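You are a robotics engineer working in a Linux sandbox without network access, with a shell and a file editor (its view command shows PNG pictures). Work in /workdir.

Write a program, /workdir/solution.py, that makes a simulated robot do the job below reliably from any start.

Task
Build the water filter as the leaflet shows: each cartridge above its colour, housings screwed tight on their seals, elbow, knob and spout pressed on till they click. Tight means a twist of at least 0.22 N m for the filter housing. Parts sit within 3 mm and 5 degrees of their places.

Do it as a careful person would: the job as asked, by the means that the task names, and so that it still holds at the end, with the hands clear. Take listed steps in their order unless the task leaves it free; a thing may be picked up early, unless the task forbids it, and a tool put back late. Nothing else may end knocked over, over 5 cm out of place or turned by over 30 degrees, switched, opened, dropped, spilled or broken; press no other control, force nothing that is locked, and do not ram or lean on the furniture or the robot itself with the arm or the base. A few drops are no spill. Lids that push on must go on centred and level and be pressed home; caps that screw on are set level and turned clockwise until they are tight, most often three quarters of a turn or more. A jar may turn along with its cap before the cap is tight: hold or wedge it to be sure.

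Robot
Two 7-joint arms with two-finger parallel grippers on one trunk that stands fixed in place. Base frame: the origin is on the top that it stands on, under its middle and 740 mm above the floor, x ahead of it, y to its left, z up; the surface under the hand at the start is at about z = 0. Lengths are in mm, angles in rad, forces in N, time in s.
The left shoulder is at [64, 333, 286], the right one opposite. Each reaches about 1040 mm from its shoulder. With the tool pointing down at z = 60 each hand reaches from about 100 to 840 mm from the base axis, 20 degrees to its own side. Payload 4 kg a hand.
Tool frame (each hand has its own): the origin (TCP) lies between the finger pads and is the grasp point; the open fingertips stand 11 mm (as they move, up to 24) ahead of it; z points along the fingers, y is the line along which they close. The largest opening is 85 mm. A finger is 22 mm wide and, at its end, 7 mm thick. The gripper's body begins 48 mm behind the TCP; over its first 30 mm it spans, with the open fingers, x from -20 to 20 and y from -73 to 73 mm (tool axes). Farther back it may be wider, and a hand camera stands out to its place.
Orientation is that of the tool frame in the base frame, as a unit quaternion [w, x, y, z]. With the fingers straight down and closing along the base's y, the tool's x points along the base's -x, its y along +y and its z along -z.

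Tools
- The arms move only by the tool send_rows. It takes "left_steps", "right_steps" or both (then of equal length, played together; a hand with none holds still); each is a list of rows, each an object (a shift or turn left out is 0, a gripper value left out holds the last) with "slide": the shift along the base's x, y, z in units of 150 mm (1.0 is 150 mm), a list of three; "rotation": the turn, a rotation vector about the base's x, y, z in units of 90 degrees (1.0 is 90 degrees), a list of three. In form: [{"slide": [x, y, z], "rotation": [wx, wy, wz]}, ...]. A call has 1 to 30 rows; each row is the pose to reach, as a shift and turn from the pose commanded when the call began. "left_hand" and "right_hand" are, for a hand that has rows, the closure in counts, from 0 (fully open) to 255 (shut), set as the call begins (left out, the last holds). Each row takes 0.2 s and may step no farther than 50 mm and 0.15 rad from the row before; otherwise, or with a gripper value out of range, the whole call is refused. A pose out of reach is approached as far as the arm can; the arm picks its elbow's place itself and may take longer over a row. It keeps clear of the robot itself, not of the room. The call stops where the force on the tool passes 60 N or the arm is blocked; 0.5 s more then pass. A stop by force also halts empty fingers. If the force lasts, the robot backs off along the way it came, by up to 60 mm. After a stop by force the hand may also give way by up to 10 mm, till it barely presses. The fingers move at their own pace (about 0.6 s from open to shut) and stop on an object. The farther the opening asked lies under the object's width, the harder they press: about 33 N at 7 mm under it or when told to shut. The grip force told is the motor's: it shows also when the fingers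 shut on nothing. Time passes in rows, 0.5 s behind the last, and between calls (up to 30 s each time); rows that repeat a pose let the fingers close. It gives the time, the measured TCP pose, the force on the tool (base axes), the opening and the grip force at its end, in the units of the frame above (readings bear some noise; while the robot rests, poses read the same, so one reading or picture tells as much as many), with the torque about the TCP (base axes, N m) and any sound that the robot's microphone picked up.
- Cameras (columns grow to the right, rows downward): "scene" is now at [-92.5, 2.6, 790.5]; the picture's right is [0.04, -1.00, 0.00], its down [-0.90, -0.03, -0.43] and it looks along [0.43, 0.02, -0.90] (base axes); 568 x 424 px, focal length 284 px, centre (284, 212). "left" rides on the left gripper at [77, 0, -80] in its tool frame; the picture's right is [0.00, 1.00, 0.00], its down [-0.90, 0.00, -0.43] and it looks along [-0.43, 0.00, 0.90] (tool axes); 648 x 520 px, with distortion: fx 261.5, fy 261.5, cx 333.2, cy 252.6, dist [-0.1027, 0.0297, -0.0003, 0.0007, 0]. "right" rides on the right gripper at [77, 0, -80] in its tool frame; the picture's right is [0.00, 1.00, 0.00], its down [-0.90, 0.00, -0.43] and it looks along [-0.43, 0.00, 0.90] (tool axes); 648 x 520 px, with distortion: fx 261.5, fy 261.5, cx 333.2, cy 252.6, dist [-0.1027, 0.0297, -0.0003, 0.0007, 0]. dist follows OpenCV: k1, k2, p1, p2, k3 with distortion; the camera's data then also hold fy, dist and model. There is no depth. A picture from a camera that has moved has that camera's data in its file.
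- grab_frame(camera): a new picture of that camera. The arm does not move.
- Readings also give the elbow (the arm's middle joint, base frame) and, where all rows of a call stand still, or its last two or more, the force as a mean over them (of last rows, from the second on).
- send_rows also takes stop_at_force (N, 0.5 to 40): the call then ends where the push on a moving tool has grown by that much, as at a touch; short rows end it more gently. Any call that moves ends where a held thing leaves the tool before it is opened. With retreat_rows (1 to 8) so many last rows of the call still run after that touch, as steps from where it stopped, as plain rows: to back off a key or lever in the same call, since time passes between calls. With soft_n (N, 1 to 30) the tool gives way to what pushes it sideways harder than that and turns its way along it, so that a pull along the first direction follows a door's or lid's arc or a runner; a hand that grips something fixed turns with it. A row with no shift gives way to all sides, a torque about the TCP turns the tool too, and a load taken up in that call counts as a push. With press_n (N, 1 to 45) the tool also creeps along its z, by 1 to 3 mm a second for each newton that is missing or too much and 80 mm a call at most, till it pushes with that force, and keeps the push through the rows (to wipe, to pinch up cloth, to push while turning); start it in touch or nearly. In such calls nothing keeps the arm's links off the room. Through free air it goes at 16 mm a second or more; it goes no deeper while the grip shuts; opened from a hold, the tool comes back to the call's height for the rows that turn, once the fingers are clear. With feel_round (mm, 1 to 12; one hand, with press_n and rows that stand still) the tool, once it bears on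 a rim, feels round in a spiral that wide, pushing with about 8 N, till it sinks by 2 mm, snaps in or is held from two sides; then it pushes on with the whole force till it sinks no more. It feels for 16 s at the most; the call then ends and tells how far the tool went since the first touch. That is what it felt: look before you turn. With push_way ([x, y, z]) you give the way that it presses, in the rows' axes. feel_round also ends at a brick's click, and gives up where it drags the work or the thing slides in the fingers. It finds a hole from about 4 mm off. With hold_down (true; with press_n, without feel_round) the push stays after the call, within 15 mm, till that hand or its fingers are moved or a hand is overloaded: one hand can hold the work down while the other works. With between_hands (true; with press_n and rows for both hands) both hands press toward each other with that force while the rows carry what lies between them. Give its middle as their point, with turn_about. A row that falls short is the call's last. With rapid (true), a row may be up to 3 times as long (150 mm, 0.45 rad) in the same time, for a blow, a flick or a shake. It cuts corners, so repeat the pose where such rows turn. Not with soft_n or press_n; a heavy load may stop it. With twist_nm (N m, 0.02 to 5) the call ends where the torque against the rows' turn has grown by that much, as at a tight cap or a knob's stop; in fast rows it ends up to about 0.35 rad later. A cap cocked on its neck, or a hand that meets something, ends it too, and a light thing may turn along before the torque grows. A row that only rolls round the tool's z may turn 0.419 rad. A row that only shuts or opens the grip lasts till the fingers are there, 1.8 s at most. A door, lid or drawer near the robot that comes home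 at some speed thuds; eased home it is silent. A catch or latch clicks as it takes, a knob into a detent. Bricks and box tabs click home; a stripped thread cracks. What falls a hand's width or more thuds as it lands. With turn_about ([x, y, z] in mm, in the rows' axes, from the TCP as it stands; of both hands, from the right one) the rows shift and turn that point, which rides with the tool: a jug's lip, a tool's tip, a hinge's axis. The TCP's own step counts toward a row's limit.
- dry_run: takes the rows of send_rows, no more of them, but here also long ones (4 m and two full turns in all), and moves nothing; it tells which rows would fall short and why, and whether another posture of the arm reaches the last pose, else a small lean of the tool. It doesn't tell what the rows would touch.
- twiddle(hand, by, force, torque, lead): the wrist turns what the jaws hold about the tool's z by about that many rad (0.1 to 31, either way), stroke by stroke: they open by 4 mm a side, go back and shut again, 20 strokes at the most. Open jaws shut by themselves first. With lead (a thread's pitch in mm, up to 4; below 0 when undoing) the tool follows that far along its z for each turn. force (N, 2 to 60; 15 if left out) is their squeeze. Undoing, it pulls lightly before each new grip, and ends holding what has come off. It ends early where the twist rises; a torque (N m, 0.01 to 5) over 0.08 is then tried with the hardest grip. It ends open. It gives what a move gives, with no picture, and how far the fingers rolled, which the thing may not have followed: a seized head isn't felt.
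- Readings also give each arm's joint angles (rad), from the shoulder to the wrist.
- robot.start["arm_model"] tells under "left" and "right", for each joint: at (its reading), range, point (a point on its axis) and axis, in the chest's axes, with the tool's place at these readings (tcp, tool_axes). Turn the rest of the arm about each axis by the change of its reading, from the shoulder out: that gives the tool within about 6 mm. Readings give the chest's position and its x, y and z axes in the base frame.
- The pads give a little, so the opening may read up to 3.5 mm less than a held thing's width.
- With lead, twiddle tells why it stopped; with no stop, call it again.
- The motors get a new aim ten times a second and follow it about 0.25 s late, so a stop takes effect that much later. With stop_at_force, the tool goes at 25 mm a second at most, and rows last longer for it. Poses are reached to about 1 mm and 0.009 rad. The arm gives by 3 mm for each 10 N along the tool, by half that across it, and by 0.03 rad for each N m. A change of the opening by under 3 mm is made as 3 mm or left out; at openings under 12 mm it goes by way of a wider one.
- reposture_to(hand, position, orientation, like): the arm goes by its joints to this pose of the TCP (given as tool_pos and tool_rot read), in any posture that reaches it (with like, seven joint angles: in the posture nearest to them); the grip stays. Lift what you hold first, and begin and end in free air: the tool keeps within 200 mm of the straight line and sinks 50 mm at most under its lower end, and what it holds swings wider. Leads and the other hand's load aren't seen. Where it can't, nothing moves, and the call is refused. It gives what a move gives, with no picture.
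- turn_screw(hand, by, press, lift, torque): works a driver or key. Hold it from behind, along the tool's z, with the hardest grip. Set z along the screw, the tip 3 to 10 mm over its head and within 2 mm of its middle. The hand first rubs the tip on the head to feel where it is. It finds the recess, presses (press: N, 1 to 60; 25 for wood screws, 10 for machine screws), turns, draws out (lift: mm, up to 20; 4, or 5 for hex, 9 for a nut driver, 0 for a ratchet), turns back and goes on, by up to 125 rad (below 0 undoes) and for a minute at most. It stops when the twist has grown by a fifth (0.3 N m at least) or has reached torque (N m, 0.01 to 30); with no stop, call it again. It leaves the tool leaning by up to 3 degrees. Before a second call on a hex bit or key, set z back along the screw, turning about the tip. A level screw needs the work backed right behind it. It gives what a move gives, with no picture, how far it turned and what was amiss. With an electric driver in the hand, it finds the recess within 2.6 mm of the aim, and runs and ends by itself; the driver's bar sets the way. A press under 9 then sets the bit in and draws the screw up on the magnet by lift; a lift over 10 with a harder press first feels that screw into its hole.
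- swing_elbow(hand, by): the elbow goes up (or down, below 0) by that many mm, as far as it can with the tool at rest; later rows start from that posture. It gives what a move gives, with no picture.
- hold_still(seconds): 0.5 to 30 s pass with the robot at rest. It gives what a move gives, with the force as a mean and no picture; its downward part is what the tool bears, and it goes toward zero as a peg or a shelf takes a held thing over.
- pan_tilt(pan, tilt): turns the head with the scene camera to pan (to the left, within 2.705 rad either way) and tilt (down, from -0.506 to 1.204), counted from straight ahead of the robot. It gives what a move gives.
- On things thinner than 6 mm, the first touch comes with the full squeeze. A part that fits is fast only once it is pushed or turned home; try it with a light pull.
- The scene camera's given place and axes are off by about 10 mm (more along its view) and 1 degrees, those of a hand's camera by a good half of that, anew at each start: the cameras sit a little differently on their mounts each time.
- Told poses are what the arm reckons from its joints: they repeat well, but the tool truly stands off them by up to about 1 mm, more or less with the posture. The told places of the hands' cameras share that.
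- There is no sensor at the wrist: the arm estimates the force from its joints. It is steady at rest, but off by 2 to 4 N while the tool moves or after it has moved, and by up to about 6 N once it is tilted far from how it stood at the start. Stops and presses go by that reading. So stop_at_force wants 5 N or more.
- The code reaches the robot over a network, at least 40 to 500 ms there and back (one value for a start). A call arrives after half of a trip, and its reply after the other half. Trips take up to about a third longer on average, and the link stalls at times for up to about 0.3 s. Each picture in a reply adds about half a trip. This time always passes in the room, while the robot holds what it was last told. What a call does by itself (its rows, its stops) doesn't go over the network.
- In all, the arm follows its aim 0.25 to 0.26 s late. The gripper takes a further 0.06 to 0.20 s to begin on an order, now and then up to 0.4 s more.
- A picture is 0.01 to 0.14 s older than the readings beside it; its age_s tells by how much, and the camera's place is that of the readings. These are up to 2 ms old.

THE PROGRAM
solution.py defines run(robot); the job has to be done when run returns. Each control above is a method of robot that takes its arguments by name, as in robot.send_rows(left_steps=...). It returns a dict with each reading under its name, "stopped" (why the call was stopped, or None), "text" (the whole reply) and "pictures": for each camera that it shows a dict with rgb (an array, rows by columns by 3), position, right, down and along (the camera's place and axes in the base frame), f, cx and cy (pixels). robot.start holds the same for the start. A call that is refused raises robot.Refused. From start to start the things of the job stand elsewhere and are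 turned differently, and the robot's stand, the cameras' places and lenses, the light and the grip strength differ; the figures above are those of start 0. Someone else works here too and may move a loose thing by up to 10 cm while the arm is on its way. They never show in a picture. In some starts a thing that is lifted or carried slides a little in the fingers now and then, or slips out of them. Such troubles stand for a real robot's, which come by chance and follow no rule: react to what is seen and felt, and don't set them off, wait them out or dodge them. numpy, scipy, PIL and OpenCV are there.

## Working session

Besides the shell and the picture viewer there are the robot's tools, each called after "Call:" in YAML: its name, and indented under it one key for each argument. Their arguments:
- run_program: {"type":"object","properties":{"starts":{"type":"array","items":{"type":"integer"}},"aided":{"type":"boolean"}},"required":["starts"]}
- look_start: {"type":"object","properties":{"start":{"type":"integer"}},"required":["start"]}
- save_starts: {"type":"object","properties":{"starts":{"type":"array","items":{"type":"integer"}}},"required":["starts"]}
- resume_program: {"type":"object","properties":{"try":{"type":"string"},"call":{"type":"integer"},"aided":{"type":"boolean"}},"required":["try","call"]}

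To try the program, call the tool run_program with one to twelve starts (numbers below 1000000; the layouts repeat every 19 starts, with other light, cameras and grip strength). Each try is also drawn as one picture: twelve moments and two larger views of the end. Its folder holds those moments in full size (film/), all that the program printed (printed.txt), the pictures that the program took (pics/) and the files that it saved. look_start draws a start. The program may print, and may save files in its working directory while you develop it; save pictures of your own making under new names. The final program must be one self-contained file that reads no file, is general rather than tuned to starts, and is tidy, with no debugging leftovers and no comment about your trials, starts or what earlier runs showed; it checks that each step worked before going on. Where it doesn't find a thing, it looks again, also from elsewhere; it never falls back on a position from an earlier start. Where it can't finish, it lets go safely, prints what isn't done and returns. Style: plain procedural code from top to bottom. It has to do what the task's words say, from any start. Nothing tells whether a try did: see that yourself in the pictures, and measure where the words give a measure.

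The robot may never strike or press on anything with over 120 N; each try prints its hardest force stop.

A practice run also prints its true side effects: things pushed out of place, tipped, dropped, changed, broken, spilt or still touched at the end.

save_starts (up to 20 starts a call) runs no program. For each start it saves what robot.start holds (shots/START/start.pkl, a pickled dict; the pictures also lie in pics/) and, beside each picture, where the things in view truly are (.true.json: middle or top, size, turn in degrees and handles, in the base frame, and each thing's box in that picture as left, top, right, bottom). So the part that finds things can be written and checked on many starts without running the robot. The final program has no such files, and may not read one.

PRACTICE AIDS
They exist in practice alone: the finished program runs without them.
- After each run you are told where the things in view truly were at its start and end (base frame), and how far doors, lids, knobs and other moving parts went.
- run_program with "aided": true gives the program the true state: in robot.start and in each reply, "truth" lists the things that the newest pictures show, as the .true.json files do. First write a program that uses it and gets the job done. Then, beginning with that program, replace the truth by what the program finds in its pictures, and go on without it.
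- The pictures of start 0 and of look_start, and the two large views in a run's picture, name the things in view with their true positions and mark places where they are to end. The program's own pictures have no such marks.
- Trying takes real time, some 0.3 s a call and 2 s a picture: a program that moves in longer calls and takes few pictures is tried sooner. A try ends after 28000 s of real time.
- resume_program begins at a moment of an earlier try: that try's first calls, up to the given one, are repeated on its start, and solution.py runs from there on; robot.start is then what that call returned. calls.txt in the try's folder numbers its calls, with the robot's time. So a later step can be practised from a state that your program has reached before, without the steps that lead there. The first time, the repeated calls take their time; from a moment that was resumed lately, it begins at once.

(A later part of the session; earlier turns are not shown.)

```bash
cd /workdir/dev; cat src/30_pictures.py src/32_fit.py
```

```text
# ---------------------------------------------------------------- pictures

MOUNT = shift(77, 0, -80) @ turn("y", -25.45) @ turn("z", 90)  # a hand camera's nominal place in the tool's frame
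COARSE = 3  # pixels to a cell of the picture of the robot itself


def ramp(values, low, high):
    return np.clip((values - low) / (high - low), 0, 1)


def robot_balls():
    """Spheres that fill the whole robot as it stands now."""
    balls = []
    for hand in HANDS:
        tool, points, axes = forward(hand, joints_of(hand))
        centres, radii = arm_balls(points, axes)
        own = np.vstack([hand_balls(width_of(hand)), [(0, y, -55, 13) for y in (-18, -9, 0, 9, 18)]])
        own = own[np.linalg.norm(own[:, :3] - MOUNT[:3, 3], axis=1) > own[:, 3] + 30]
        balls += [np.c_[centres[0], radii + 8], [[*points[0, 1], 75]],
                  np.c_[place(tool_pose(hand), own[:, :3]), np.maximum(own[:, 3], 2) + 1]]
    balls.append([(60, y, z, 52) for y in (330, -330) for z in range(35, 330, 35)])
    balls.append([(0, 0, 35, 52), (0, 0, 70, 50), (52, 0, 98, 30)] + [(15 - z / 4, 0, z, 34) for z in range(100, 700, 35)])
    return np.vstack(balls)


def make_view(camera, picture):
    """A picture with its camera, and its colours as they differ from the mat's."""
    told = shift(*picture["position"])
    told[:3, :3] = Rotation.from_matrix(np.array([picture["right"], picture["down"], picture["along"]]).T).as_matrix()
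    tool = tool_pose(camera) if camera in HANDS else None
    if camera in HANDS:
        told[:3, 3] = tool[:3, 3] + told[:3, :3] @ MOUNT[:3, :3].T @ MOUNT[:3, 3]
    logs = np.log(cv2.GaussianBlur(picture["rgb"].astype(np.float32), (0, 0), 0.8) + 6)
    light, red, blue = logs[..., 1], logs[..., 0] - logs[..., 1], logs[..., 2] - logs[..., 1]
    green = np.where(light > 4, -np.maximum(red, blue), -1)
    mat = green > np.percentile(green, 93) - 0.06
    S.tints[camera].append([np.median(red[mat]), np.median(blue[mat])])
    tint = np.median(S.tints[camera], 0)
    colour = np.dstack([light - np.median(light[mat]), red - tint[0], blue - tint[1]]).astype(np.float32)
    held = [(thing, tool_pose(hand) @ thing.in_hand) for hand, thing in S.held.items() if thing]
    return SimpleNamespace(camera=camera, told=told, colour=colour, rgb=picture["rgb"], robot=robot_balls(), shade=None, held=held,
                           tool=tool,  #dev
                           focus=np.array([picture["f"], picture.get("fy", picture["f"])]),
                           centre=np.array([picture["cx"], picture["cy"]]), dist=np.array(picture.get("dist", np.zeros(5))))


def look(camera):
    return make_view(camera, S.robot.grab_frame(camera=camera)["pictures"][camera])


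def eye(view):
    """The camera's pose, corrected for how it sits on its mount."""
    return view.told @ twist(S.mounts[view.camera])


def pixels(view, local):
    """Where points given in the camera's frame lie in the picture."""
    depth = np.maximum(local[..., 2], 1e-3)
    x, y = np.clip(local[..., 0] / depth, -3, 3), np.clip(local[..., 1] / depth, -3, 3)
    k1, k2, p1, p2, k3 = (float(k) for k in view.dist)
    r = x * x + y * y
    scale = 1 + r * (k1 + r * (k2 + r * k3))
    bent = [x * scale + 2 * p1 * x * y + p2 * (r + 2 * x * x), y * scale + p1 * (r + 2 * y * y) + 2 * p2 * x * y]
    return np.stack([v * float(f) + float(c) for v, f, c in zip(bent, view.focus, view.centre)], -1)


def sample(image, spots, outside=cv2.BORDER_REPLICATE):
    flat = spots.reshape(len(spots), -1, 2).astype(np.float32)
    return cv2.remap(image, flat, None, cv2.INTER_LINEAR, borderMode=outside).reshape(spots.shape[:-1] + image.shape[2:])


def shade(view):
    """For each cell of the picture, how far the camera sees before the robot is in the way."""
    if view.shade is None:
        rows, columns = np.mgrid[:view.rgb.shape[0]:COARSE, :view.rgb.shape[1]:COARSE]
        lens = np.array([[view.focus[0], 0, view.centre[0]], [0, view.focus[1], view.centre[1]], [0, 0, 1]])
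        flat = cv2.undistortPoints(np.dstack([columns, rows]).reshape(-1, 1, 2).astype(float), lens, view.dist)[:, 0]
        rays = unit(np.c_[flat, np.ones(len(flat))]).astype(np.float32)
        reach = np.full(len(rays), 5000, np.float32)
        for centre, radius in zip(place(inverse(eye(view)), view.robot[:, :3]), view.robot[:, 3]):
            limit = centre @ centre - radius ** 2
            if limit > 0 and centre[2] > -radius:
                along = rays @ centre.astype(np.float32)
                hit = np.flatnonzero(along > np.sqrt(limit))
                reach[hit] = np.minimum(reach[hit], along[hit] - np.sqrt(np.maximum(along[hit] ** 2 - limit, 0)))
        view.shade = cv2.erode(reach.reshape(rows.shape), np.ones((3, 3)))
    return view.shade


def sight(view, points):
    """Where points lie in the picture, and whether the camera sees them past the robot."""
    local = place(inverse(eye(view)).astype(points.dtype), points)
    spots = pixels(view, local)
    reach = cv2.remap(shade(view), (spots / COARSE).reshape(len(spots), -1, 2).astype(np.float32), None, cv2.INTER_NEAREST)
    inside = ((spots > 3) & (spots < np.array(view.rgb.shape[1::-1]) - 4)).all(-1) & (local[..., 2] > 10)
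    return spots, inside & (reach.reshape(inside.shape) ** 2 > (local * local).sum(-1))


# ---------------------------------------------------------------- fitting shapes to edges

CONTRAST = np.array([[1 / 3, 1 / 3, 1 / 3], [1.3, -1.3, 0], [0, -1.3, 1.3]], np.float32)
# Edges of one open finger in the tool's frame; the other finger's are their mirror images.
FINGER_EDGES = np.array([[(9.3, 42.8, 8.8), (9.3, 49.1, 8.9)], [(-7.5, 42.8, 10.7), (9.6, 42.9, 10.5)],
                         [(-11.9, 43, -25.1), (-11.7, 43.05, 9.7)], [(10.2, 49.2, 8.9), (10.3, 49.7, 2.7)],
                         [(6.2, 56.55, -9.9), (6, 56.75, -23)], [(8.15, 60.6, -33.05), (8.45, 65.4, -35.1)],
                         [(15.7, 19.1, -61.75), (16.15, 29.2, -50.1)], [(10.35, 9, -49.4), (9.85, 18.5, -49.15)],
                         [(12.1, 72.5, -45), (13.15, 74.4, -61.1)]])


def outline(view, piece, pose):
    """Points along the outline of a convex piece, and the outline's direction at each."""
    points = place(pose, piece.points)
    local = place(inverse(eye(view)), points[:, :3])
    points, local = points[local[:, 2] > 10], local[local[:, 2] > 10]
    if len(points) < 3:
        return points[:0], points[:0]
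    flat = local[:, :2] / local[:, 2:] * view.focus
    first = cv2.convexHull(flat.astype(np.float32), returnPoints=False)[:, 0]
    second = np.roll(first, -1)
    lengths = np.linalg.norm(flat[second] - flat[first], axis=1) + 1e-9
    ends = np.cumsum(lengths)
    count = int(np.clip(ends[-1] / 3, 4, 400))
    along = (np.arange(count) + 0.5) * ends[-1] / count
    k = np.searchsorted(ends, along)
    a, b, share = first[k], second[k], 1 - (ends[k] - along) / lengths[k]
    share = share * local[a, 2] / (share * local[a, 2] + (1 - share) * local[b, 2])
    tangents = unit(points[b] - points[a])
    keep = np.abs(tangents @ (pose @ piece.pose)[:3, 2]) >= (0.9 if piece.link else 0)
    return (points[a] + (points[b] - points[a]) * share[:, None])[keep], tangents[keep]


def covered(view, points, owners, kind, pose, skip):
    """Which points on a thing are hidden from the camera by its other pieces or by other things."""
    hidden = np.zeros(len(points), bool)
    rays = unit(eye(view)[:3, 3] - points)
    others = [(other.kind, at) for other, at in [(other, other.pose) for other in S.things] + view.held
              if other is not skip and at is not None]
    for number, (other, at) in enumerate([(kind, pose)] + others):
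        for index, piece in enumerate(SHAPES[other]):
            middle, size = (at @ piece.pose)[:3, 3], np.linalg.norm(piece.half)
            nearest = ((middle - points) * rays).sum(1)
            test = (np.linalg.norm(points + rays * np.maximum(nearest, 0)[:, None] - middle, axis=1) < size + 1) & ~hidden
            test &= (owners != index) | (number > 0)
            if test.any():
                steps = np.maximum(nearest[test, None] + np.linspace(-size, size, 16 if size < 60 else 90), 2)
                depth = depth_field(piece, at, points[test, None] + rays[test, None] * steps[..., None])
                hidden[test] = depth.min(1) < (0.3 if number else -0.2)
    return hidden


def search_edges(view, points, tangents, reach):
    """For points on expected edges: how far off the picture's edges lie, how strong they are, and the change
    of that distance as the points move."""
    to_camera = inverse(eye(view))
    spots, *moved = (pixels(view, place(to_camera, points + 0.01 * step)) for step in (0, tangents, *np.eye(3)))
    along = unit(moved[0] - spots)
    normals = np.c_[along[:, 1], -along[:, 0]]
    slopes = np.stack([((other - spots) * normals).sum(1) / 0.01 for other in moved[1:]], 1)
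    steps = np.arange(-reach - 1.5, reach + 1.6, 0.5)
    image = view.rgb.astype(np.float32)
    profile = sum(sample(image, (spots + k * along)[:, None] + steps[:, None] * normals[:, None]) for k in (-1, 0, 1)) / 3
    rise, steps = np.linalg.norm((profile[:, 4:] - profile[:, :-4]) @ CONTRAST.T, axis=2), steps[2:-2]
    peaks = (rise[:, 1:-1] >= rise[:, :-2]) & (rise[:, 1:-1] > rise[:, 2:])
    k = np.argmax(peaks * np.sqrt(rise[:, 1:-1]) * np.exp(-0.5 * (steps[1:-1] / reach) ** 2), 1) + 1
    a, b, c = (rise[np.arange(len(k)), k + d] for d in (-1, 0, 1))
    offsets = steps[k] + 0.25 * np.clip((a - c) / np.minimum(a - 2 * b + c, -1e-6), -2, 2)
    return SimpleNamespace(points=points, spots=spots, normals=normals, slopes=slopes, offsets=offsets,
                           weights=ramp(b, 7, 20) * peaks.any(1))


def edges_of(view, thing, pose, reach):
    """The picture's edges near those parts of a thing's outline that the camera should see, or None."""
    lines = [outline(view, piece, pose) for piece in SHAPES[thing.kind] + RIMS.get(thing.kind, [])]
    points, tangents = (np.vstack(v) for v in zip(*lines))
    owners = np.repeat(np.arange(len(lines)), [len(line[0]) for line in lines])
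    seen = sight(view, points)[1] if len(points) else np.zeros(0, bool)
    if seen.any():
        seen[seen] = ~covered(view, points[seen], owners[seen], thing.kind, pose, thing)
    return search_edges(view, points[seen], tangents[seen], reach) if seen.sum() > 3 else None


def motion_slopes(edges, frame):
    """The change of the edges' distances with a twist of the thing in this frame."""
    slopes, points = edges.slopes @ frame[:3, :3], place(inverse(frame), edges.points)
    return np.c_[slopes, np.cross(points, slopes) / 100]


def robust_step(slopes, offsets, weights, now, spread, tolerance):
    """The step that best explains the offsets, with outliers played down and with the unknowns held near zero."""
    step, stiffness = np.zeros(len(now)), 1 / np.square(spread)
    for _ in range(4):
        trust = weights / (1 + ((offsets - slopes @ step) / tolerance) ** 2) ** 2
        step = np.linalg.solve(slopes.T @ (slopes * trust[:, None]) + np.diag(stiffness),
                               slopes.T @ (offsets * trust) - stiffness * now)
    return step


def middle_of(kind, pose):
    points = place(pose, np.vstack([piece.points for piece in SHAPES[kind]]))
    return (points.min(0) + points.max(0)) / 2


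def distance_between(thing, other):
    if thing.pose is None or other.pose is None:
        return np.inf
    return np.linalg.norm(middle_of(thing.kind, thing.pose) - middle_of(other.kind, other.pose))


def fit(views, thing, pose, spread, reaches=(5, 4, 3, 2, 2), frame=None):
    """Moves a thing from this pose, as freely as the spread allows, onto its edges in the views.

    Gives the new pose and the share of its outline that lies on edges.
    """
    frame = shift(*middle_of(thing.kind, pose)) if frame is None else frame
    change, share = np.zeros(6), 0.0
    for reach in reaches:
        now = frame @ twist(change) @ inverse(frame) @ pose
        found = [edges for edges in (edges_of(view, thing, now, reach) for view in views) if edges]
        if not found:
            break
        slopes = np.vstack([motion_slopes(edges, frame @ shift(*change[:3])) for edges in found])
        offsets, weights = (np.concatenate(v) for v in zip(*[(edges.offsets, edges.weights) for edges in found]))
        step = robust_step(slopes, offsets, weights, change, spread, 0.4 + reach / 2)
        change = change + step
        share = (weights * (np.abs(offsets - slopes @ step) < 1.2)).sum() / max(len(weights), 15)
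    return frame @ twist(change) @ inverse(frame) @ pose, share


def best_slide(views, thing, pose, across, along):
    """The pose slid over the table, by up to so much across and along its y, to where its outline meets the most edges."""
    grid = np.stack(np.meshgrid(np.arange(-across, across + 0.1, 0.75), np.arange(-along, along + 0.1, 0.75), 0), -1)
    slides = place(turn("z", heading(pose[:3, 1]) - 90), grid.reshape(-1, 3)).astype(np.float32)
    score = -0.01 * np.linalg.norm(slides, axis=1)
    for view in views:
        edges, image = edges_of(view, thing, pose, 1), view.rgb.astype(np.float32)
        if edges:
            spots = pixels(view, place(inverse(eye(view)), edges.points[::2] + slides[:, None]))
            rise = sample(image, spots + edges.normals[::2]) - sample(image, spots - edges.normals[::2])
            score += np.sqrt(np.minimum(np.linalg.norm(rise @ CONTRAST.T, axis=2), 60)).sum(1)
    return shift(*slides[np.argmax(score)]) @ pose


def finger_edges(view):
    """Points along the open fingers' edges as the camera's mount is told to be, and the edges' directions."""
    lines = np.vstack([FINGER_EDGES, FINGER_EDGES[:, ::-1] * [1, -1, 1]])
    shares = [(line, k) for line in lines for k in np.arange(0.7, np.linalg.norm(line[1] - line[0]), 1.4)]
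    tangents = np.array([unit(line[1] - line[0]) for line, _ in shares])
    points = np.array([line[0] for line, _ in shares]) + tangents * np.array([[k] for _, k in shares])
    tool = view.told @ inverse(MOUNT)
    return place(tool, points), tangents @ tool[:3, :3].T


def find_fingers(views):
    """A first guess of how a hand's camera sits on its mount, from where its pictures show the open fingers."""
    view = views[0]
    light = np.mean([np.clip(other.colour[..., 0], -1.5, -0.3) for other in views], 0)
    light = cv2.GaussianBlur(light.astype(np.float32), (0, 0), 2)
    points, tangents = (v[::2] for v in finger_edges(view))
    normals = search_edges(view, points, tangents, 1).normals
    steps = np.arange(-21, 21.1, 1.5)
    shifts = np.stack(np.meshgrid(steps[4:-4], steps[4:-4], steps), -1).reshape(-1, 3)
    spots = pixels(view, place(inverse(view.told), points) - shifts[:, None])
    score = ((sample(light, spots + 3 * normals) - sample(light, spots - 3 * normals)) * (spots[..., 1] < len(light) - 3)).sum(1)
    S.mounts[view.camera] = np.r_[shifts[np.argmax(score)], 0, 0, 0]


def calibrate(views, things, reaches):
    """Fits the cameras' mounts, and the places of things that stand flat on the table, to all views at once."""
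    cameras = list(S.mounts)
    spread = np.r_[np.tile([8, 8, 8, 1.5, 1.5, 1.5], len(cameras)), np.tile([50, 50, 0.001, 0.001, 0.001, 30], len(things))]
    for reach in reaches:
        slopes, offsets, weights = [], [], []
        for view in views:
            found = [(len(cameras) + k, edges_of(view, thing, thing.pose, reach)) for k, thing in enumerate(things)]
            if view.camera in HANDS:
                points, tangents = finger_edges(view)
                found.append((None, search_edges(view, points, tangents, reach)))
                found[-1][1].weights *= 0.3 * (found[-1][1].spots[:, 1] < len(view.rgb) - 5)
            for k, edges in found:
                if edges:
                    rows = np.zeros((len(edges.offsets), len(cameras) + len(things), 6))
                    rows[:, cameras.index(view.camera)] = -motion_slopes(edges, eye(view))
                    if k:
                        rows[:, k] = motion_slopes(edges, things[k - len(cameras)].pose)
                    slopes.append(rows.reshape(len(rows), -1))
                    offsets.append(edges.offsets)
                    weights.append(edges.weights)
        now = np.r_[np.ravel([S.mounts[camera] for camera in cameras]), np.zeros(6 * len(things))]
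        steps = robust_step(np.vstack(slopes), np.concatenate(offsets), np.concatenate(weights), now, spread, 0.4 + reach / 2)
        steps = steps.reshape(-1, 6)
        for camera, step in zip(cameras, steps):
            S.mounts[camera] = S.mounts[camera] + step
        for thing, step in zip(things, steps[len(cameras):]):
            thing.pose = thing.pose @ twist(step)
    for view in views:
        view.shade = None
```

```bash
cd /workdir/dev; cat src/34_find.py src/36_survey.py
```

```text
# ---------------------------------------------------------------- finding things

PAINTS = ("pale blue", "blue", "red", "orange", "white", "black", "grey")
LEVELS = (3, 8, 13, 19, 28, 44, 60, 77)  # heights at which the views are laid over each other
FINE_LEVELS = range(2, 110, 4)
CELL = 2.0
LYING = {"cartridge": (40, 16.5, 0, 0), "housing": (46, 26.3, 1.7, 0), "knob": (11.5, 13.2, 0, 0),
         "elbow": (21, 8.8, 0, 0), "spout": (60, 10.1, 4, 2.3)}  # the middle, its height, the pitch and the roll


def lying(kind, side=1):
    """How a part lies on the table, with its middle over the origin and its top end towards x."""
    middle, height, pitch, roll = LYING[kind]
    return shift(z=height) @ turn("y", 90 + pitch) @ turn("z", (90 - roll) * side) @ shift(z=-middle)


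def resting_poses(kind):
    """The ways in which a thing may rest, each with the turns about the vertical that look different."""
    all_round = range(0, 360, 10)
    if kind in ("base", "board"):
        return [(np.eye(4), range(-45, 46, 3))]
    if kind == "seal":
        return [(shift(z=z), [0]) for z in (0, RAIL_TOP)]
    if kind in ("elbow", "spout"):
        rests = [lying(kind, side) for side in (1, -1)]
        if kind == "spout":  # its hook may rest on something
            rests += [shift(z=3) @ turn("y", -4) @ turn("x", roll * side) @ lying(kind, side) for side in (1, -1) for roll in (0, 10)]
        return [(rest, range(0, 360, 6)) for rest in rests]
    return [(np.eye(4), [0]), (lying(kind), all_round)]


def fallen_poses(kind):
    """The ways in which a thing that fell may lean on others, with its lowest point at height 0, and their turns."""
    tilts = {"seal": (0, 8, 16, 25, 35, 50, 70), "cartridge": range(0, 91, 15), "spout": range(60, 121, 15)}
    points, found = np.vstack([piece.points for piece in SHAPES[kind]]), []
    for tilt, roll in product(tilts.get(kind, range(0, 181, 20)), [0] if kind in ROUND else range(0, 360, 30)):
        rest = turn("y", tilt) @ turn("z", roll)
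        turns = range(0, 360, 8 if kind == "spout" else 15) if tilt % 180 or kind not in ROUND else [0]
        found.append((shift(z=-place(rest, points)[:, 2].min()) @ rest, turns))
    return found


def paint_maps(view):
    """For each pixel, how surely it shows something other than the mat, and how well it matches each paint."""
    light, red, blue = np.moveaxis(view.colour, 2, 0)
    solid = np.maximum(ramp(np.hypot(red, blue), 0.05, 0.13), ramp(-light, 0.9, 1.2))
    bluish, deep = ramp(blue - red, 0.15, 0.28), ramp(blue - red, 0.42, 0.65)
    warm, pink = ramp(red - blue, 0.3, 0.45), ramp(blue, -0.12, -0.03) * ramp(red, 0.35, 0.45)
    grey = ramp(red + blue, 0.08, 0.2) * (1 - bluish) * (1 - warm)
    return np.dstack([solid, bluish * (1 - deep), deep, warm * pink, warm * (1 - pink), grey * ramp(light, -0.45, -0.2),
                      grey * ramp(-light, 0.3, 0.6), grey * ramp(light, -0.8, -0.5)])


def unexplained(view, parts):
    """A mask of the pixels that show none of these parts."""
    mask = np.ones(view.rgb.shape[:2], np.uint8)
    for part in parts:
        for piece in SHAPES[part.kind]:
            local = place(inverse(eye(view)) @ part.pose, piece.points)
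            if local[:, 2].min() > 20:
                cv2.fillConvexPoly(mask, cv2.convexHull(np.rint(pixels(view, local)).astype(np.int32)), 0)
    return cv2.erode(mask, np.ones((3, 3)))


def lay_over(views, low, high, cell, levels, known=()):
    """Adds up the views' paint maps, without the known parts, on level grids; the nearer views count more.

    Gives the sums and the weights.
    """
    x, y = np.meshgrid(np.arange(low[0], high[0], cell), np.arange(low[1], high[1], cell), indexing="ij")
    sums = np.zeros((len(levels), *x.shape, 1 + len(PAINTS)), np.float32)
    weights = np.zeros(sums.shape[:-1], np.float32)
    for view in views:
        maps, mask = paint_maps(view), unexplained(view, known)
        for k, z in enumerate(levels):
            points = np.dstack([x, y, np.full(x.shape, z)]).astype(np.float32)
            spots, seen = sight(view, points)
            seen &= sample(mask, spots) > 0
            weight = seen * np.minimum(400 ** 2 / np.square(points - eye(view)[:3, 3].astype(np.float32)).sum(-1), 1.5)
            sums[k] += sample(maps, spots) * weight[..., None]
            weights[k] += weight
    return sums, weights


def paint_slices(views, low, high, levels=LEVELS):
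    """For each level, cell and paint, how well the views agree that something of that paint is there."""
    known = [thing for thing in S.things if thing.kind in TAKES and thing.pose is not None]
    sums, weights = lay_over(views, low, high, CELL, levels, known)
    means = sums / (weights[..., None] + 0.01)
    paints = ramp(means[..., :1], 0.45, 0.9) * ramp(means[..., 1:], 0.1, 0.7)
    dull = (means[0, ..., 0] > 0.6) & (means[0, ..., 1 + PAINTS.index("orange")] < 0.5)
    wide = cv2.morphologyEx(cv2.medianBlur(dull.astype(np.uint8), 7), cv2.MORPH_OPEN, np.ones((71, 71), np.uint8))  # leaflets, walls
    return SimpleNamespace(low=np.array(low), levels=np.array(levels), paints=paints, free=np.array([wide == 0] * len(levels)))


def claim(slices, thing):
    """Marks the cells that a thing fills, so that no other thing is sought there."""
    k, i, j = np.nonzero(slices.free & (slices.paints.max(-1) > 0.05))
    points = np.c_[slices.low + CELL * np.c_[i, j], slices.levels[k]]
    gap = np.full(len(points), FAR)
    gap_to_pieces(SHAPES[thing.kind], thing.pose, points, np.zeros(len(points)), gap)
    slices.free[k, i, j] = gap > 1.5


def stencils(thing, rest, heights):
    """For each paint of a thing, some points (x, y, level) inside what has that paint, the deepest first, and round it."""
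    corners = place(rest, np.vstack([piece.points for piece in SHAPES[thing.kind]]))
    x, y = (np.arange(low - 12, high + 12, 1.5) for low, high in zip(corners.min(0)[:2], corners.max(0)[:2]))
    cells = np.stack(np.meshgrid(x, y, np.flatnonzero(heights < corners[:, 2].max() + 4)), -1).reshape(-1, 3)
    levels = cells[:, 2].astype(int)
    points = np.c_[cells[:, :2], heights[levels]]
    depths = np.array([depth_field(piece, rest, points) for piece in SHAPES[thing.kind]])
    if thing.kind == "spout":  # chrome mirrors the mat, but for a streak along its top
        depths = np.array([depth_field(piece, shift(z=2) @ rest, points) + 0.5 for piece in SHAPES[thing.kind]])
        depths[1] += 5 * (depths[1] < 0.5)
    found = []
    for paint in thing.paints:
        depth = depths[np.resize(thing.paints, len(depths)) == paint].min(0)
        areas = np.bincount(levels, depth < 0.5)
        useful = areas[levels] >= 0.3 * areas.max()
        inside, around = (S.dice.permutation(np.flatnonzero(useful & test))[:100] for test in (depth < 0.5, (depth > 4) & (depth < 12)))
        found.append((paint, cells[inside[np.argsort(depth[inside])]], cells[around]))
    return found


def guesses(slices, thing, fallen=False):
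    """The poses at which a thing best matches the slices, with their scores. A fallen thing may rest at any height."""
    _, rows, columns = slices.free.shape
    strides = [columns, 1, rows * columns]
    images = {paint: np.array([slices.paints[..., PAINTS.index(paint)]] * 2) for paint in thing.paints}
    for image in images.values():
        image[0] *= slices.free
    found = []
    for rest, turns in fallen_poses(thing.kind) if fallen else resting_poses(thing.kind):
        parts = stencils(thing, rest, slices.levels)
        paint, (anchor, *_), _ = parts[0]
        seeds = np.argwhere(images[paint][0, int(anchor[2]):][:14 if fallen else 1] > (0.6 if fallen else 0.3))
        starts = S.dice.permutation(seeds)[:2500, [1, 2, 0]]
        poses = [turn("z", angle) @ shift(*-anchor[:2]) for angle in turns]
        scores = np.zeros((len(poses), len(starts)))
        for score, pose in zip(scores, poses):
            for paint, *stencil in parts:
                for image, points, weight in zip(images[paint], stencil, (1, -0.8)):
                    steps = np.rint(place(pose, points) / [CELL, CELL, 1]).astype(int) @ strides
                    score += image.take((starts @ strides)[:, None] + steps, mode="clip").mean(1) * weight / len(parts)
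        for _ in range(min(3, len(starts))):
            a, b = np.unravel_index(np.argmax(scores), scores.shape)
            spot = shift(*(slices.low + CELL * starts[b, :2]), slices.levels[starts[b, 2]] - slices.levels[0])
            found.append((scores[a, b], spot @ poses[a] @ rest))
            scores[:, np.linalg.norm(starts - starts[b], axis=1) < 25 / CELL] = -1
    return sorted(found, key=lambda pair: -pair[0])


def best_views(views, point, count):
    """The nearest views that see this point."""
    seeing = [view for view in views if sight(view, point[None])[1][0]]
    return sorted(seeing, key=lambda view: np.linalg.norm(eye(view)[:3, 3] - point))[:count]


def play_of(thing, pose, slack):
    """How freely a resting thing may be fitted: it slides and turns, and a lying one may also rest askew."""
    if thing.fallen:
        return [slack, slack, 0.7, 2, 2, 4 * slack]
    askew = abs(pose[2, 2]) < 0.7 and thing.kind in ("elbow", "spout")
    return [slack, slack, 0.3, *[1.5] * 2, 4 * slack] if askew else [slack, slack, 0.01, 0.01, 0.01, 4 * slack]


def settle(thing, pose):
    """Takes note of a thing's pose; what sits on the base goes along with it."""
    thing.pose = pose
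    for part in S.things:
        if part.seat is not None:
            part.pose = S.base.pose @ part.seat


def confirm(thing, views, slack=3, least=0.45):
    """Fits a thing where it is thought to rest, and tells whether the views show it there."""
    play, slid = play_of(thing, thing.pose, slack), best_slide(views, thing, thing.pose, 3 + 3 * slack, 3 + 3 * slack)
    pose, share = fit(views, thing, thing.pose, play, (8, 6, 4, 3, 2, 2))
    if np.linalg.norm(middle_of(thing.kind, slid) - middle_of(thing.kind, pose)) > 1.2:
        other, more = fit(views, thing, slid, play, (4, 3, 2, 2))
        pose, share = (other, more) if more > share + 0.04 else (pose, share)
    note("confirm", thing, pose, share)  #dev
    if share > least:
        settle(thing, pose)
    return share > least


def best_match(thing, views, slices, fallen):
    """The best of the guesses for a thing once they are fitted to the views, and the share of its outline that fits."""
    options, fits = guesses(slices, thing, fallen), [(0, None, 0)]
    for score, pose in options[:10 if fallen else 6]:
        if score > max(0.45, options[0][0] - 0.2):
            play = [4, 4, 4, 15, 15, 15] if fallen else play_of(thing, pose, 4)
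            pose, share = fit(best_views(views, middle_of(thing.kind, pose), 5), thing, pose, play)
            note(f"  guess {score:.2f} {fallen}", thing, pose, share)  #dev
            if share > 0.52:
                fits.append((score + share, pose, share))
    return max(fits, key=lambda found: found[0])[1:]


def free_slices(views, low, high, levels=LEVELS):
    slices = paint_slices(views, low, high, levels)
    for thing in S.things:
        if thing.pose is not None:
            claim(slices, thing)
    return slices


def identify(things, views, slices, may_have_fallen=False):
    """Looks for missing things in the views, and sets the poses of those that are there."""
    for thing in things:
        thing.fallen = False
        pose, share = best_match(thing, views, slices, False)
        askew, more = best_match(thing, views, slices, True) if may_have_fallen and share < 0.85 else (None, 0)
        thing.fallen = more > share + 0.08
        thing.pose = askew if thing.fallen else pose
        if thing.pose is not None:
            claim(slices, thing)


def missing():
    return [thing for thing in S.things if thing.pose is None and thing not in S.held.values()]


def seems_gone(thing, view):
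    """Whether the view shows bare mat where the thing should be."""
    spots, seen = sight(view, place(thing.pose, balls_of(thing.kind)[:, :3]))
    near = np.linalg.norm(thing.pose[:3, 3] - eye(view)[:3, 3]) < 400
    return near and seen.mean() > 0.6 and sample(paint_maps(view)[..., 0], spots[None, seen]).mean() < 0.3


# ---------------------------------------------------------------- looking round

LEAN = 25.0  # how far the leaflets lean back
EVERYWHERE = (-100, -800), (900, 900)


def fence_in(wall, ahead):
    """Until the table has been seen from near: keeps the arms off the walls, high over the table, and short of
    the leaflets, which stand behind a base that is this far ahead."""
    S.wall = wall
    S.furniture = [block((ahead + 380, -900, 0), (1200, 900, 1200)), block((-100, -900, 0), (900, 900, 140)),
                   block((0, -900, 0), (400, 900, 330), shift(ahead + 80) @ turn("y", LEAN))]


def mat_edge(views):
    """How far the mat reaches to the left, where the wall stands."""
    sums, weights = lay_over(views, (100, 0), (600, 1000), 4, [0])
    mat = ndimage.binary_opening(sums[0, ..., 0] < 0.3 * weights[0], np.ones((9, 9)))
    return 4.0 * np.flatnonzero(mat.any(0)).max(initial=100)


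def map_clutter(views, cell=6.0):
    """Maps the room taken by everything but the known things, as distances from it."""
    levels = np.arange(3, 200, 18.0)
    sums, weights = lay_over(views, *EVERYWHERE, cell, levels)
    solid = (sums[..., 0] >= 0.6 * weights) & (weights - sums[..., 0] < 1)
    edge = mat_edge(views)
    solid[:, :, int((edge - EVERYWHERE[0][1]) / cell) - 2:] = False
    k, i, j = np.nonzero(solid)
    gap, points = np.full(len(k), FAR), np.c_[EVERYWHERE[0] + cell * np.c_[i, j], levels[k]]
    for thing in S.things:
        if thing.pose is not None:
            gap_to_pieces(SHAPES[thing.kind], thing.pose, points, np.zeros(len(k)), gap)
    solid[k, i, j] = gap > np.where(k == 0, 14, 0)
    heights = (levels[0] + 18 * (np.cumprod(solid, 0).sum(0) - 0.5)) * ndimage.binary_opening(solid[0], np.ones((2, 2)))
    tall = (heights > 70) & (heights < levels[-1])
    heights = np.maximum(heights, ndimage.maximum_filter(np.minimum(1.5 * heights * tall, 200) * (weights[0] > 0.5), 5))

    slope = np.tan(np.radians(LEAN))
    sheets = ndimage.maximum_filter1d(solid & (weights > 0), 2, axis=1, origin=-1)
    sheets[:, :int((S.base_place[0] - EVERYWHERE[0][0]) / cell)] = False
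    sheets = np.all([ndimage.shift(sheet, (-round(z * slope / cell), 0), order=0, cval=1) for sheet, z in zip(sheets, levels)], 0)
    behind = np.maximum.accumulate(ndimage.binary_opening(sheets, np.ones((1, 8))), 0)
    behind = ndimage.minimum_filter1d(ndimage.maximum_filter1d(behind, 15, axis=1), 13, axis=1)
    heights = np.where(ndimage.maximum_filter(behind, (7, 5)), np.minimum(heights, 8), heights)
    heights = np.where(behind, (np.cumsum(behind, 0) - 0.5) * cell / slope, heights)

    field = ndimage.distance_transform_edt((np.arange(75) + 0.5) * cell > heights[..., None], cell) - cell / 2
    S.clutter = SimpleNamespace(origin=np.r_[EVERYWHERE[0], cell / 2], cell=cell, field=field.astype(np.float32))
    S.dev_heights = heights  #dev
    S.wall, S.furniture = edge + 18, S.furniture[:1]


def camera_over(point, distance, lean, angle):
    """The tool pose that puts the hand's camera at that distance from a point, back along the fingers' line."""
    return shift(*point) @ turn("z", angle) @ turn("y", 180 - lean) @ shift(-MOUNT[0, 3], 0, -MOUNT[2, 3] - distance)


def look_from(hands, poses, costs):
    """A list with the view from the best of the tool poses, by the first hand that gets there; else an empty one."""
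    for hand in hands:
        try:
            if not S.held[hand] and go_to_one_of(hand, poses, costs):
                return [look(hand)]
        except Setback as why:
            print("Could not get a view:", why)
    return []


def look_down(hands, x, y, height, facing=None):
    ways = [(lean, angle) for lean in (0, 20) for angle in range(0, 360, 30)]
    costs = [0.1 * lean + (0 if facing is None else 2 - 2 * np.cos(np.radians(angle - facing)) + 2 * abs(np.sin(np.radians(angle))))
             for lean, angle in ways]
    return look_from(hands, [camera_over((x, y, 0), height, *way) for way in ways], costs)


def look_aslant(hands, frame, distance, sides, leans):
    """A list with a view of a frame's origin from its -x side. Earlier sides and leans are preferred."""
    ways = list(product(enumerate(sides), enumerate(leans), range(0, 360, 90)))
    poses = [frame @ turn("z", side) @ turn("y", -lean) @ camera_over((0, 0, 0), distance, 0, angle)
             for (_, side), (_, lean), angle in ways]
    return look_from(hands, poses, [0.8 * i + 2 * j + angle % 180 / 45 for (i, _), (j, _), angle in ways])


def hands_for(y):
    """The hands in the order in which they are asked to look at something."""
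    return HANDS if y > 0.5 * S.base_place[1] else HANDS[::-1]


def scan_table(offset=0):
    """Views of all the places where parts may lie."""
    x, y = S.base_place
    views = []
    for hands, lanes in ((HANDS[::-1], [-330, -110]), (HANDS, [110, 300])):
        for ahead, facing in ((130 - offset, 0), ((200 + x) / 2 - offset, 180), (x + 70, 0)):
            for lane in lanes:
                views += look_down(hands, ahead, y + lane - offset, 390, facing)
            lanes.reverse()
    return views


def table_limits():
    return (-80, S.base_place[1] - 520), (S.base_place[0] + 300, S.wall)


def find_base_from_head():
    """Raises the arms out of the way, and finds roughly where the base stands."""
    reach = max(forward("left", joints_of("left"))[1][0, :, 1].max() + 60, tool_pose("left")[1, 3] + 85)
    fence_in(max(reach, 455), 280)
    for hand in HANDS:
        park(hand)
    views = []
    for pans in ((0.55, -0.1), (0.9, 0.25, -0.5)):
        for pan in pans:
            call("pan_tilt", pan=pan, tilt=1.15)
            views.append(look("scene"))
        found = guesses(paint_slices(views, (0, -400), (700, 800)), S.base)
        note(f"head {found[0][0]:.2f} {found[1][0]:.2f} {mat_edge(views)}", S.base, found[0][1], 0)  #dev
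        if found and found[0][0] > 0.55:
            S.base_place = found[0][1][:2, 3]
            fence_in(mat_edge(views), S.base_place[0])
            return
    raise Setback("the filter base is not in view")


def survey():
    """Learns how the hand cameras sit, where all things are and what else stands about."""
    views = []
    for offset in (0, 55, 110):
        views += scan_table(offset)
        if S.base.pose is None or S.board.pose is None:
            for hand in {view.camera for view in views}:
                find_fingers([view for view in views if view.camera == hand])
            calibrate(views, [], (5, 3, 2))
            for thing in (S.base, S.board):
                thing.pose = next((pose for score, pose in guesses(paint_slices(views, *table_limits()), thing) if score > 0.6), None)
            if S.base.pose is None or S.board.pose is None:
                continue
            for along, reaches in ((60, (5, 4, 3)), (6, (3, 2, 2))):
                for thing in (S.base, S.board):
                    thing.pose = best_slide(best_views(views, thing.pose[:3, 3], 4), thing, thing.pose, 6, along)
                calibrate(views, [S.base, S.board], reaches)
        identify(missing(), views, free_slices(views, *table_limits()))
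        if not missing():
            break
    if S.base.pose is None or S.board.pose is None:
        raise Setback("the filter base or the seal board was not found")
    map_clutter(views)
    for thing in S.things:  #dev
        note("found", thing, thing.pose, 0)  #dev
    note(f"mounts {S.mounts} wall {S.wall}")  #dev


def look_round(x, y):
    """Views of a place on the table, from above and aslant from three sides."""
    views = look_down(hands_for(y), x, y, 330)
    for side in (0, 120, 240):
        views += look_aslant(hands_for(y), shift(x, y, 20) @ turn("z", side), 290, (0, 25, -25), (30, 22, 14))
    return views


def relocate(thing):
    """Finds the base or the board again after it has shifted, and tells whether that worked."""
    views = look_round(*thing.pose[:2, 3])
    starts = [thing.pose] + [pose for score, pose in guesses(paint_slices(views, *table_limits()), thing) if score > 0.5]
    fits = [fit(views, thing, best_slide(views, thing, pose, 8, 40), play_of(thing, pose, 3)) for pose in starts]
    pose, share = max(fits, key=lambda pair: pair[1])
    note("relocate", thing, pose, share)  #dev
    if share > 0.45:
        settle(thing, pose)
    return share > 0.45


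def check_loose_things(views):
    for thing in S.things:
        if thing.pose is not None and thing.seat is None:
            near = best_views(views, middle_of(thing.kind, thing.pose), 3)
            if len(near) > 1 and not confirm(thing, near) and any(seems_gone(thing, view) for view in near):
                lose(thing)


def likely_places(thing):
    """Where a lost thing is sought: at its last place, then wherever the whole table shows something like it."""
    if thing.last_seen is not None:
        yield thing.last_seen
    views = scan_table(S.dice.uniform(0, 100))
    check_loose_things(views)
    places = []
    for score, pose in guesses(free_slices(views, *table_limits()), thing):
        spot = middle_of(thing.kind, pose)[:2]
        if len(places) < 3 and all(np.linalg.norm(spot - other) > 100 for other in places):
            places.append(spot)
    yield from places


def search(thing):
    """Finds a lost thing again, and any others that are missing and lie near it."""
    for spot in likely_places(thing):
        views = look_round(*spot)
        check_loose_things(views)
        identify(missing(), views, free_slices(views, spot - 200, spot + 200, FINE_LEVELS), True)
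        if thing.pose is not None:
            note("refound", thing, thing.pose, thing.fallen)  #dev
            return
    raise Setback(f"the {thing.name} was not found")


def lose(thing):
    thing.pose, thing.seat, thing.last_seen = None, None, middle_of(thing.kind, thing.pose)[:2]


def read_bars():
    """The colours of the bars on the base's front, for each neck."""
    across, up = np.meshgrid(np.arange(-20, 21, 2.0), (9, 10, 11))
    points = np.array([place(S.base.pose, np.c_[np.full(up.size, -44.3), y + across.ravel(), up.ravel()]) for y in NECKS])
    for y, distance in ((0, 280), (40, 220), (-40, 220), (0, 330)):
        for view in look_aslant(HANDS, S.base.pose @ shift(-45, y, 15), distance, (0, 30, -30, 55, -55), (40, 30, 22)):
            spots, seen = sight(view, points)
            seen &= ~covered(view, points.reshape(-1, 3), np.zeros(seen.size), "base", S.base.pose, S.base).reshape(seen.shape)
            light, red, blue = np.median(sample(view.colour, spots), 1).T
            warmth, orange = red - blue, int(np.argmax(red - blue))
            black, white = sorted(set(range(3)) - {orange}, key=lambda k: light[k])
            note(f"bars {light} {warmth} {seen.mean(1)}")  #dev
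            if seen.mean(1).min() > 0.7 and warmth[orange] > warmth[white] + 0.15 and light[white] > light[black] + 0.25:
                return [{white: "white", black: "black", orange: "orange"}[k] for k in range(3)]
    raise Setback("the colour bars could not be read")
```

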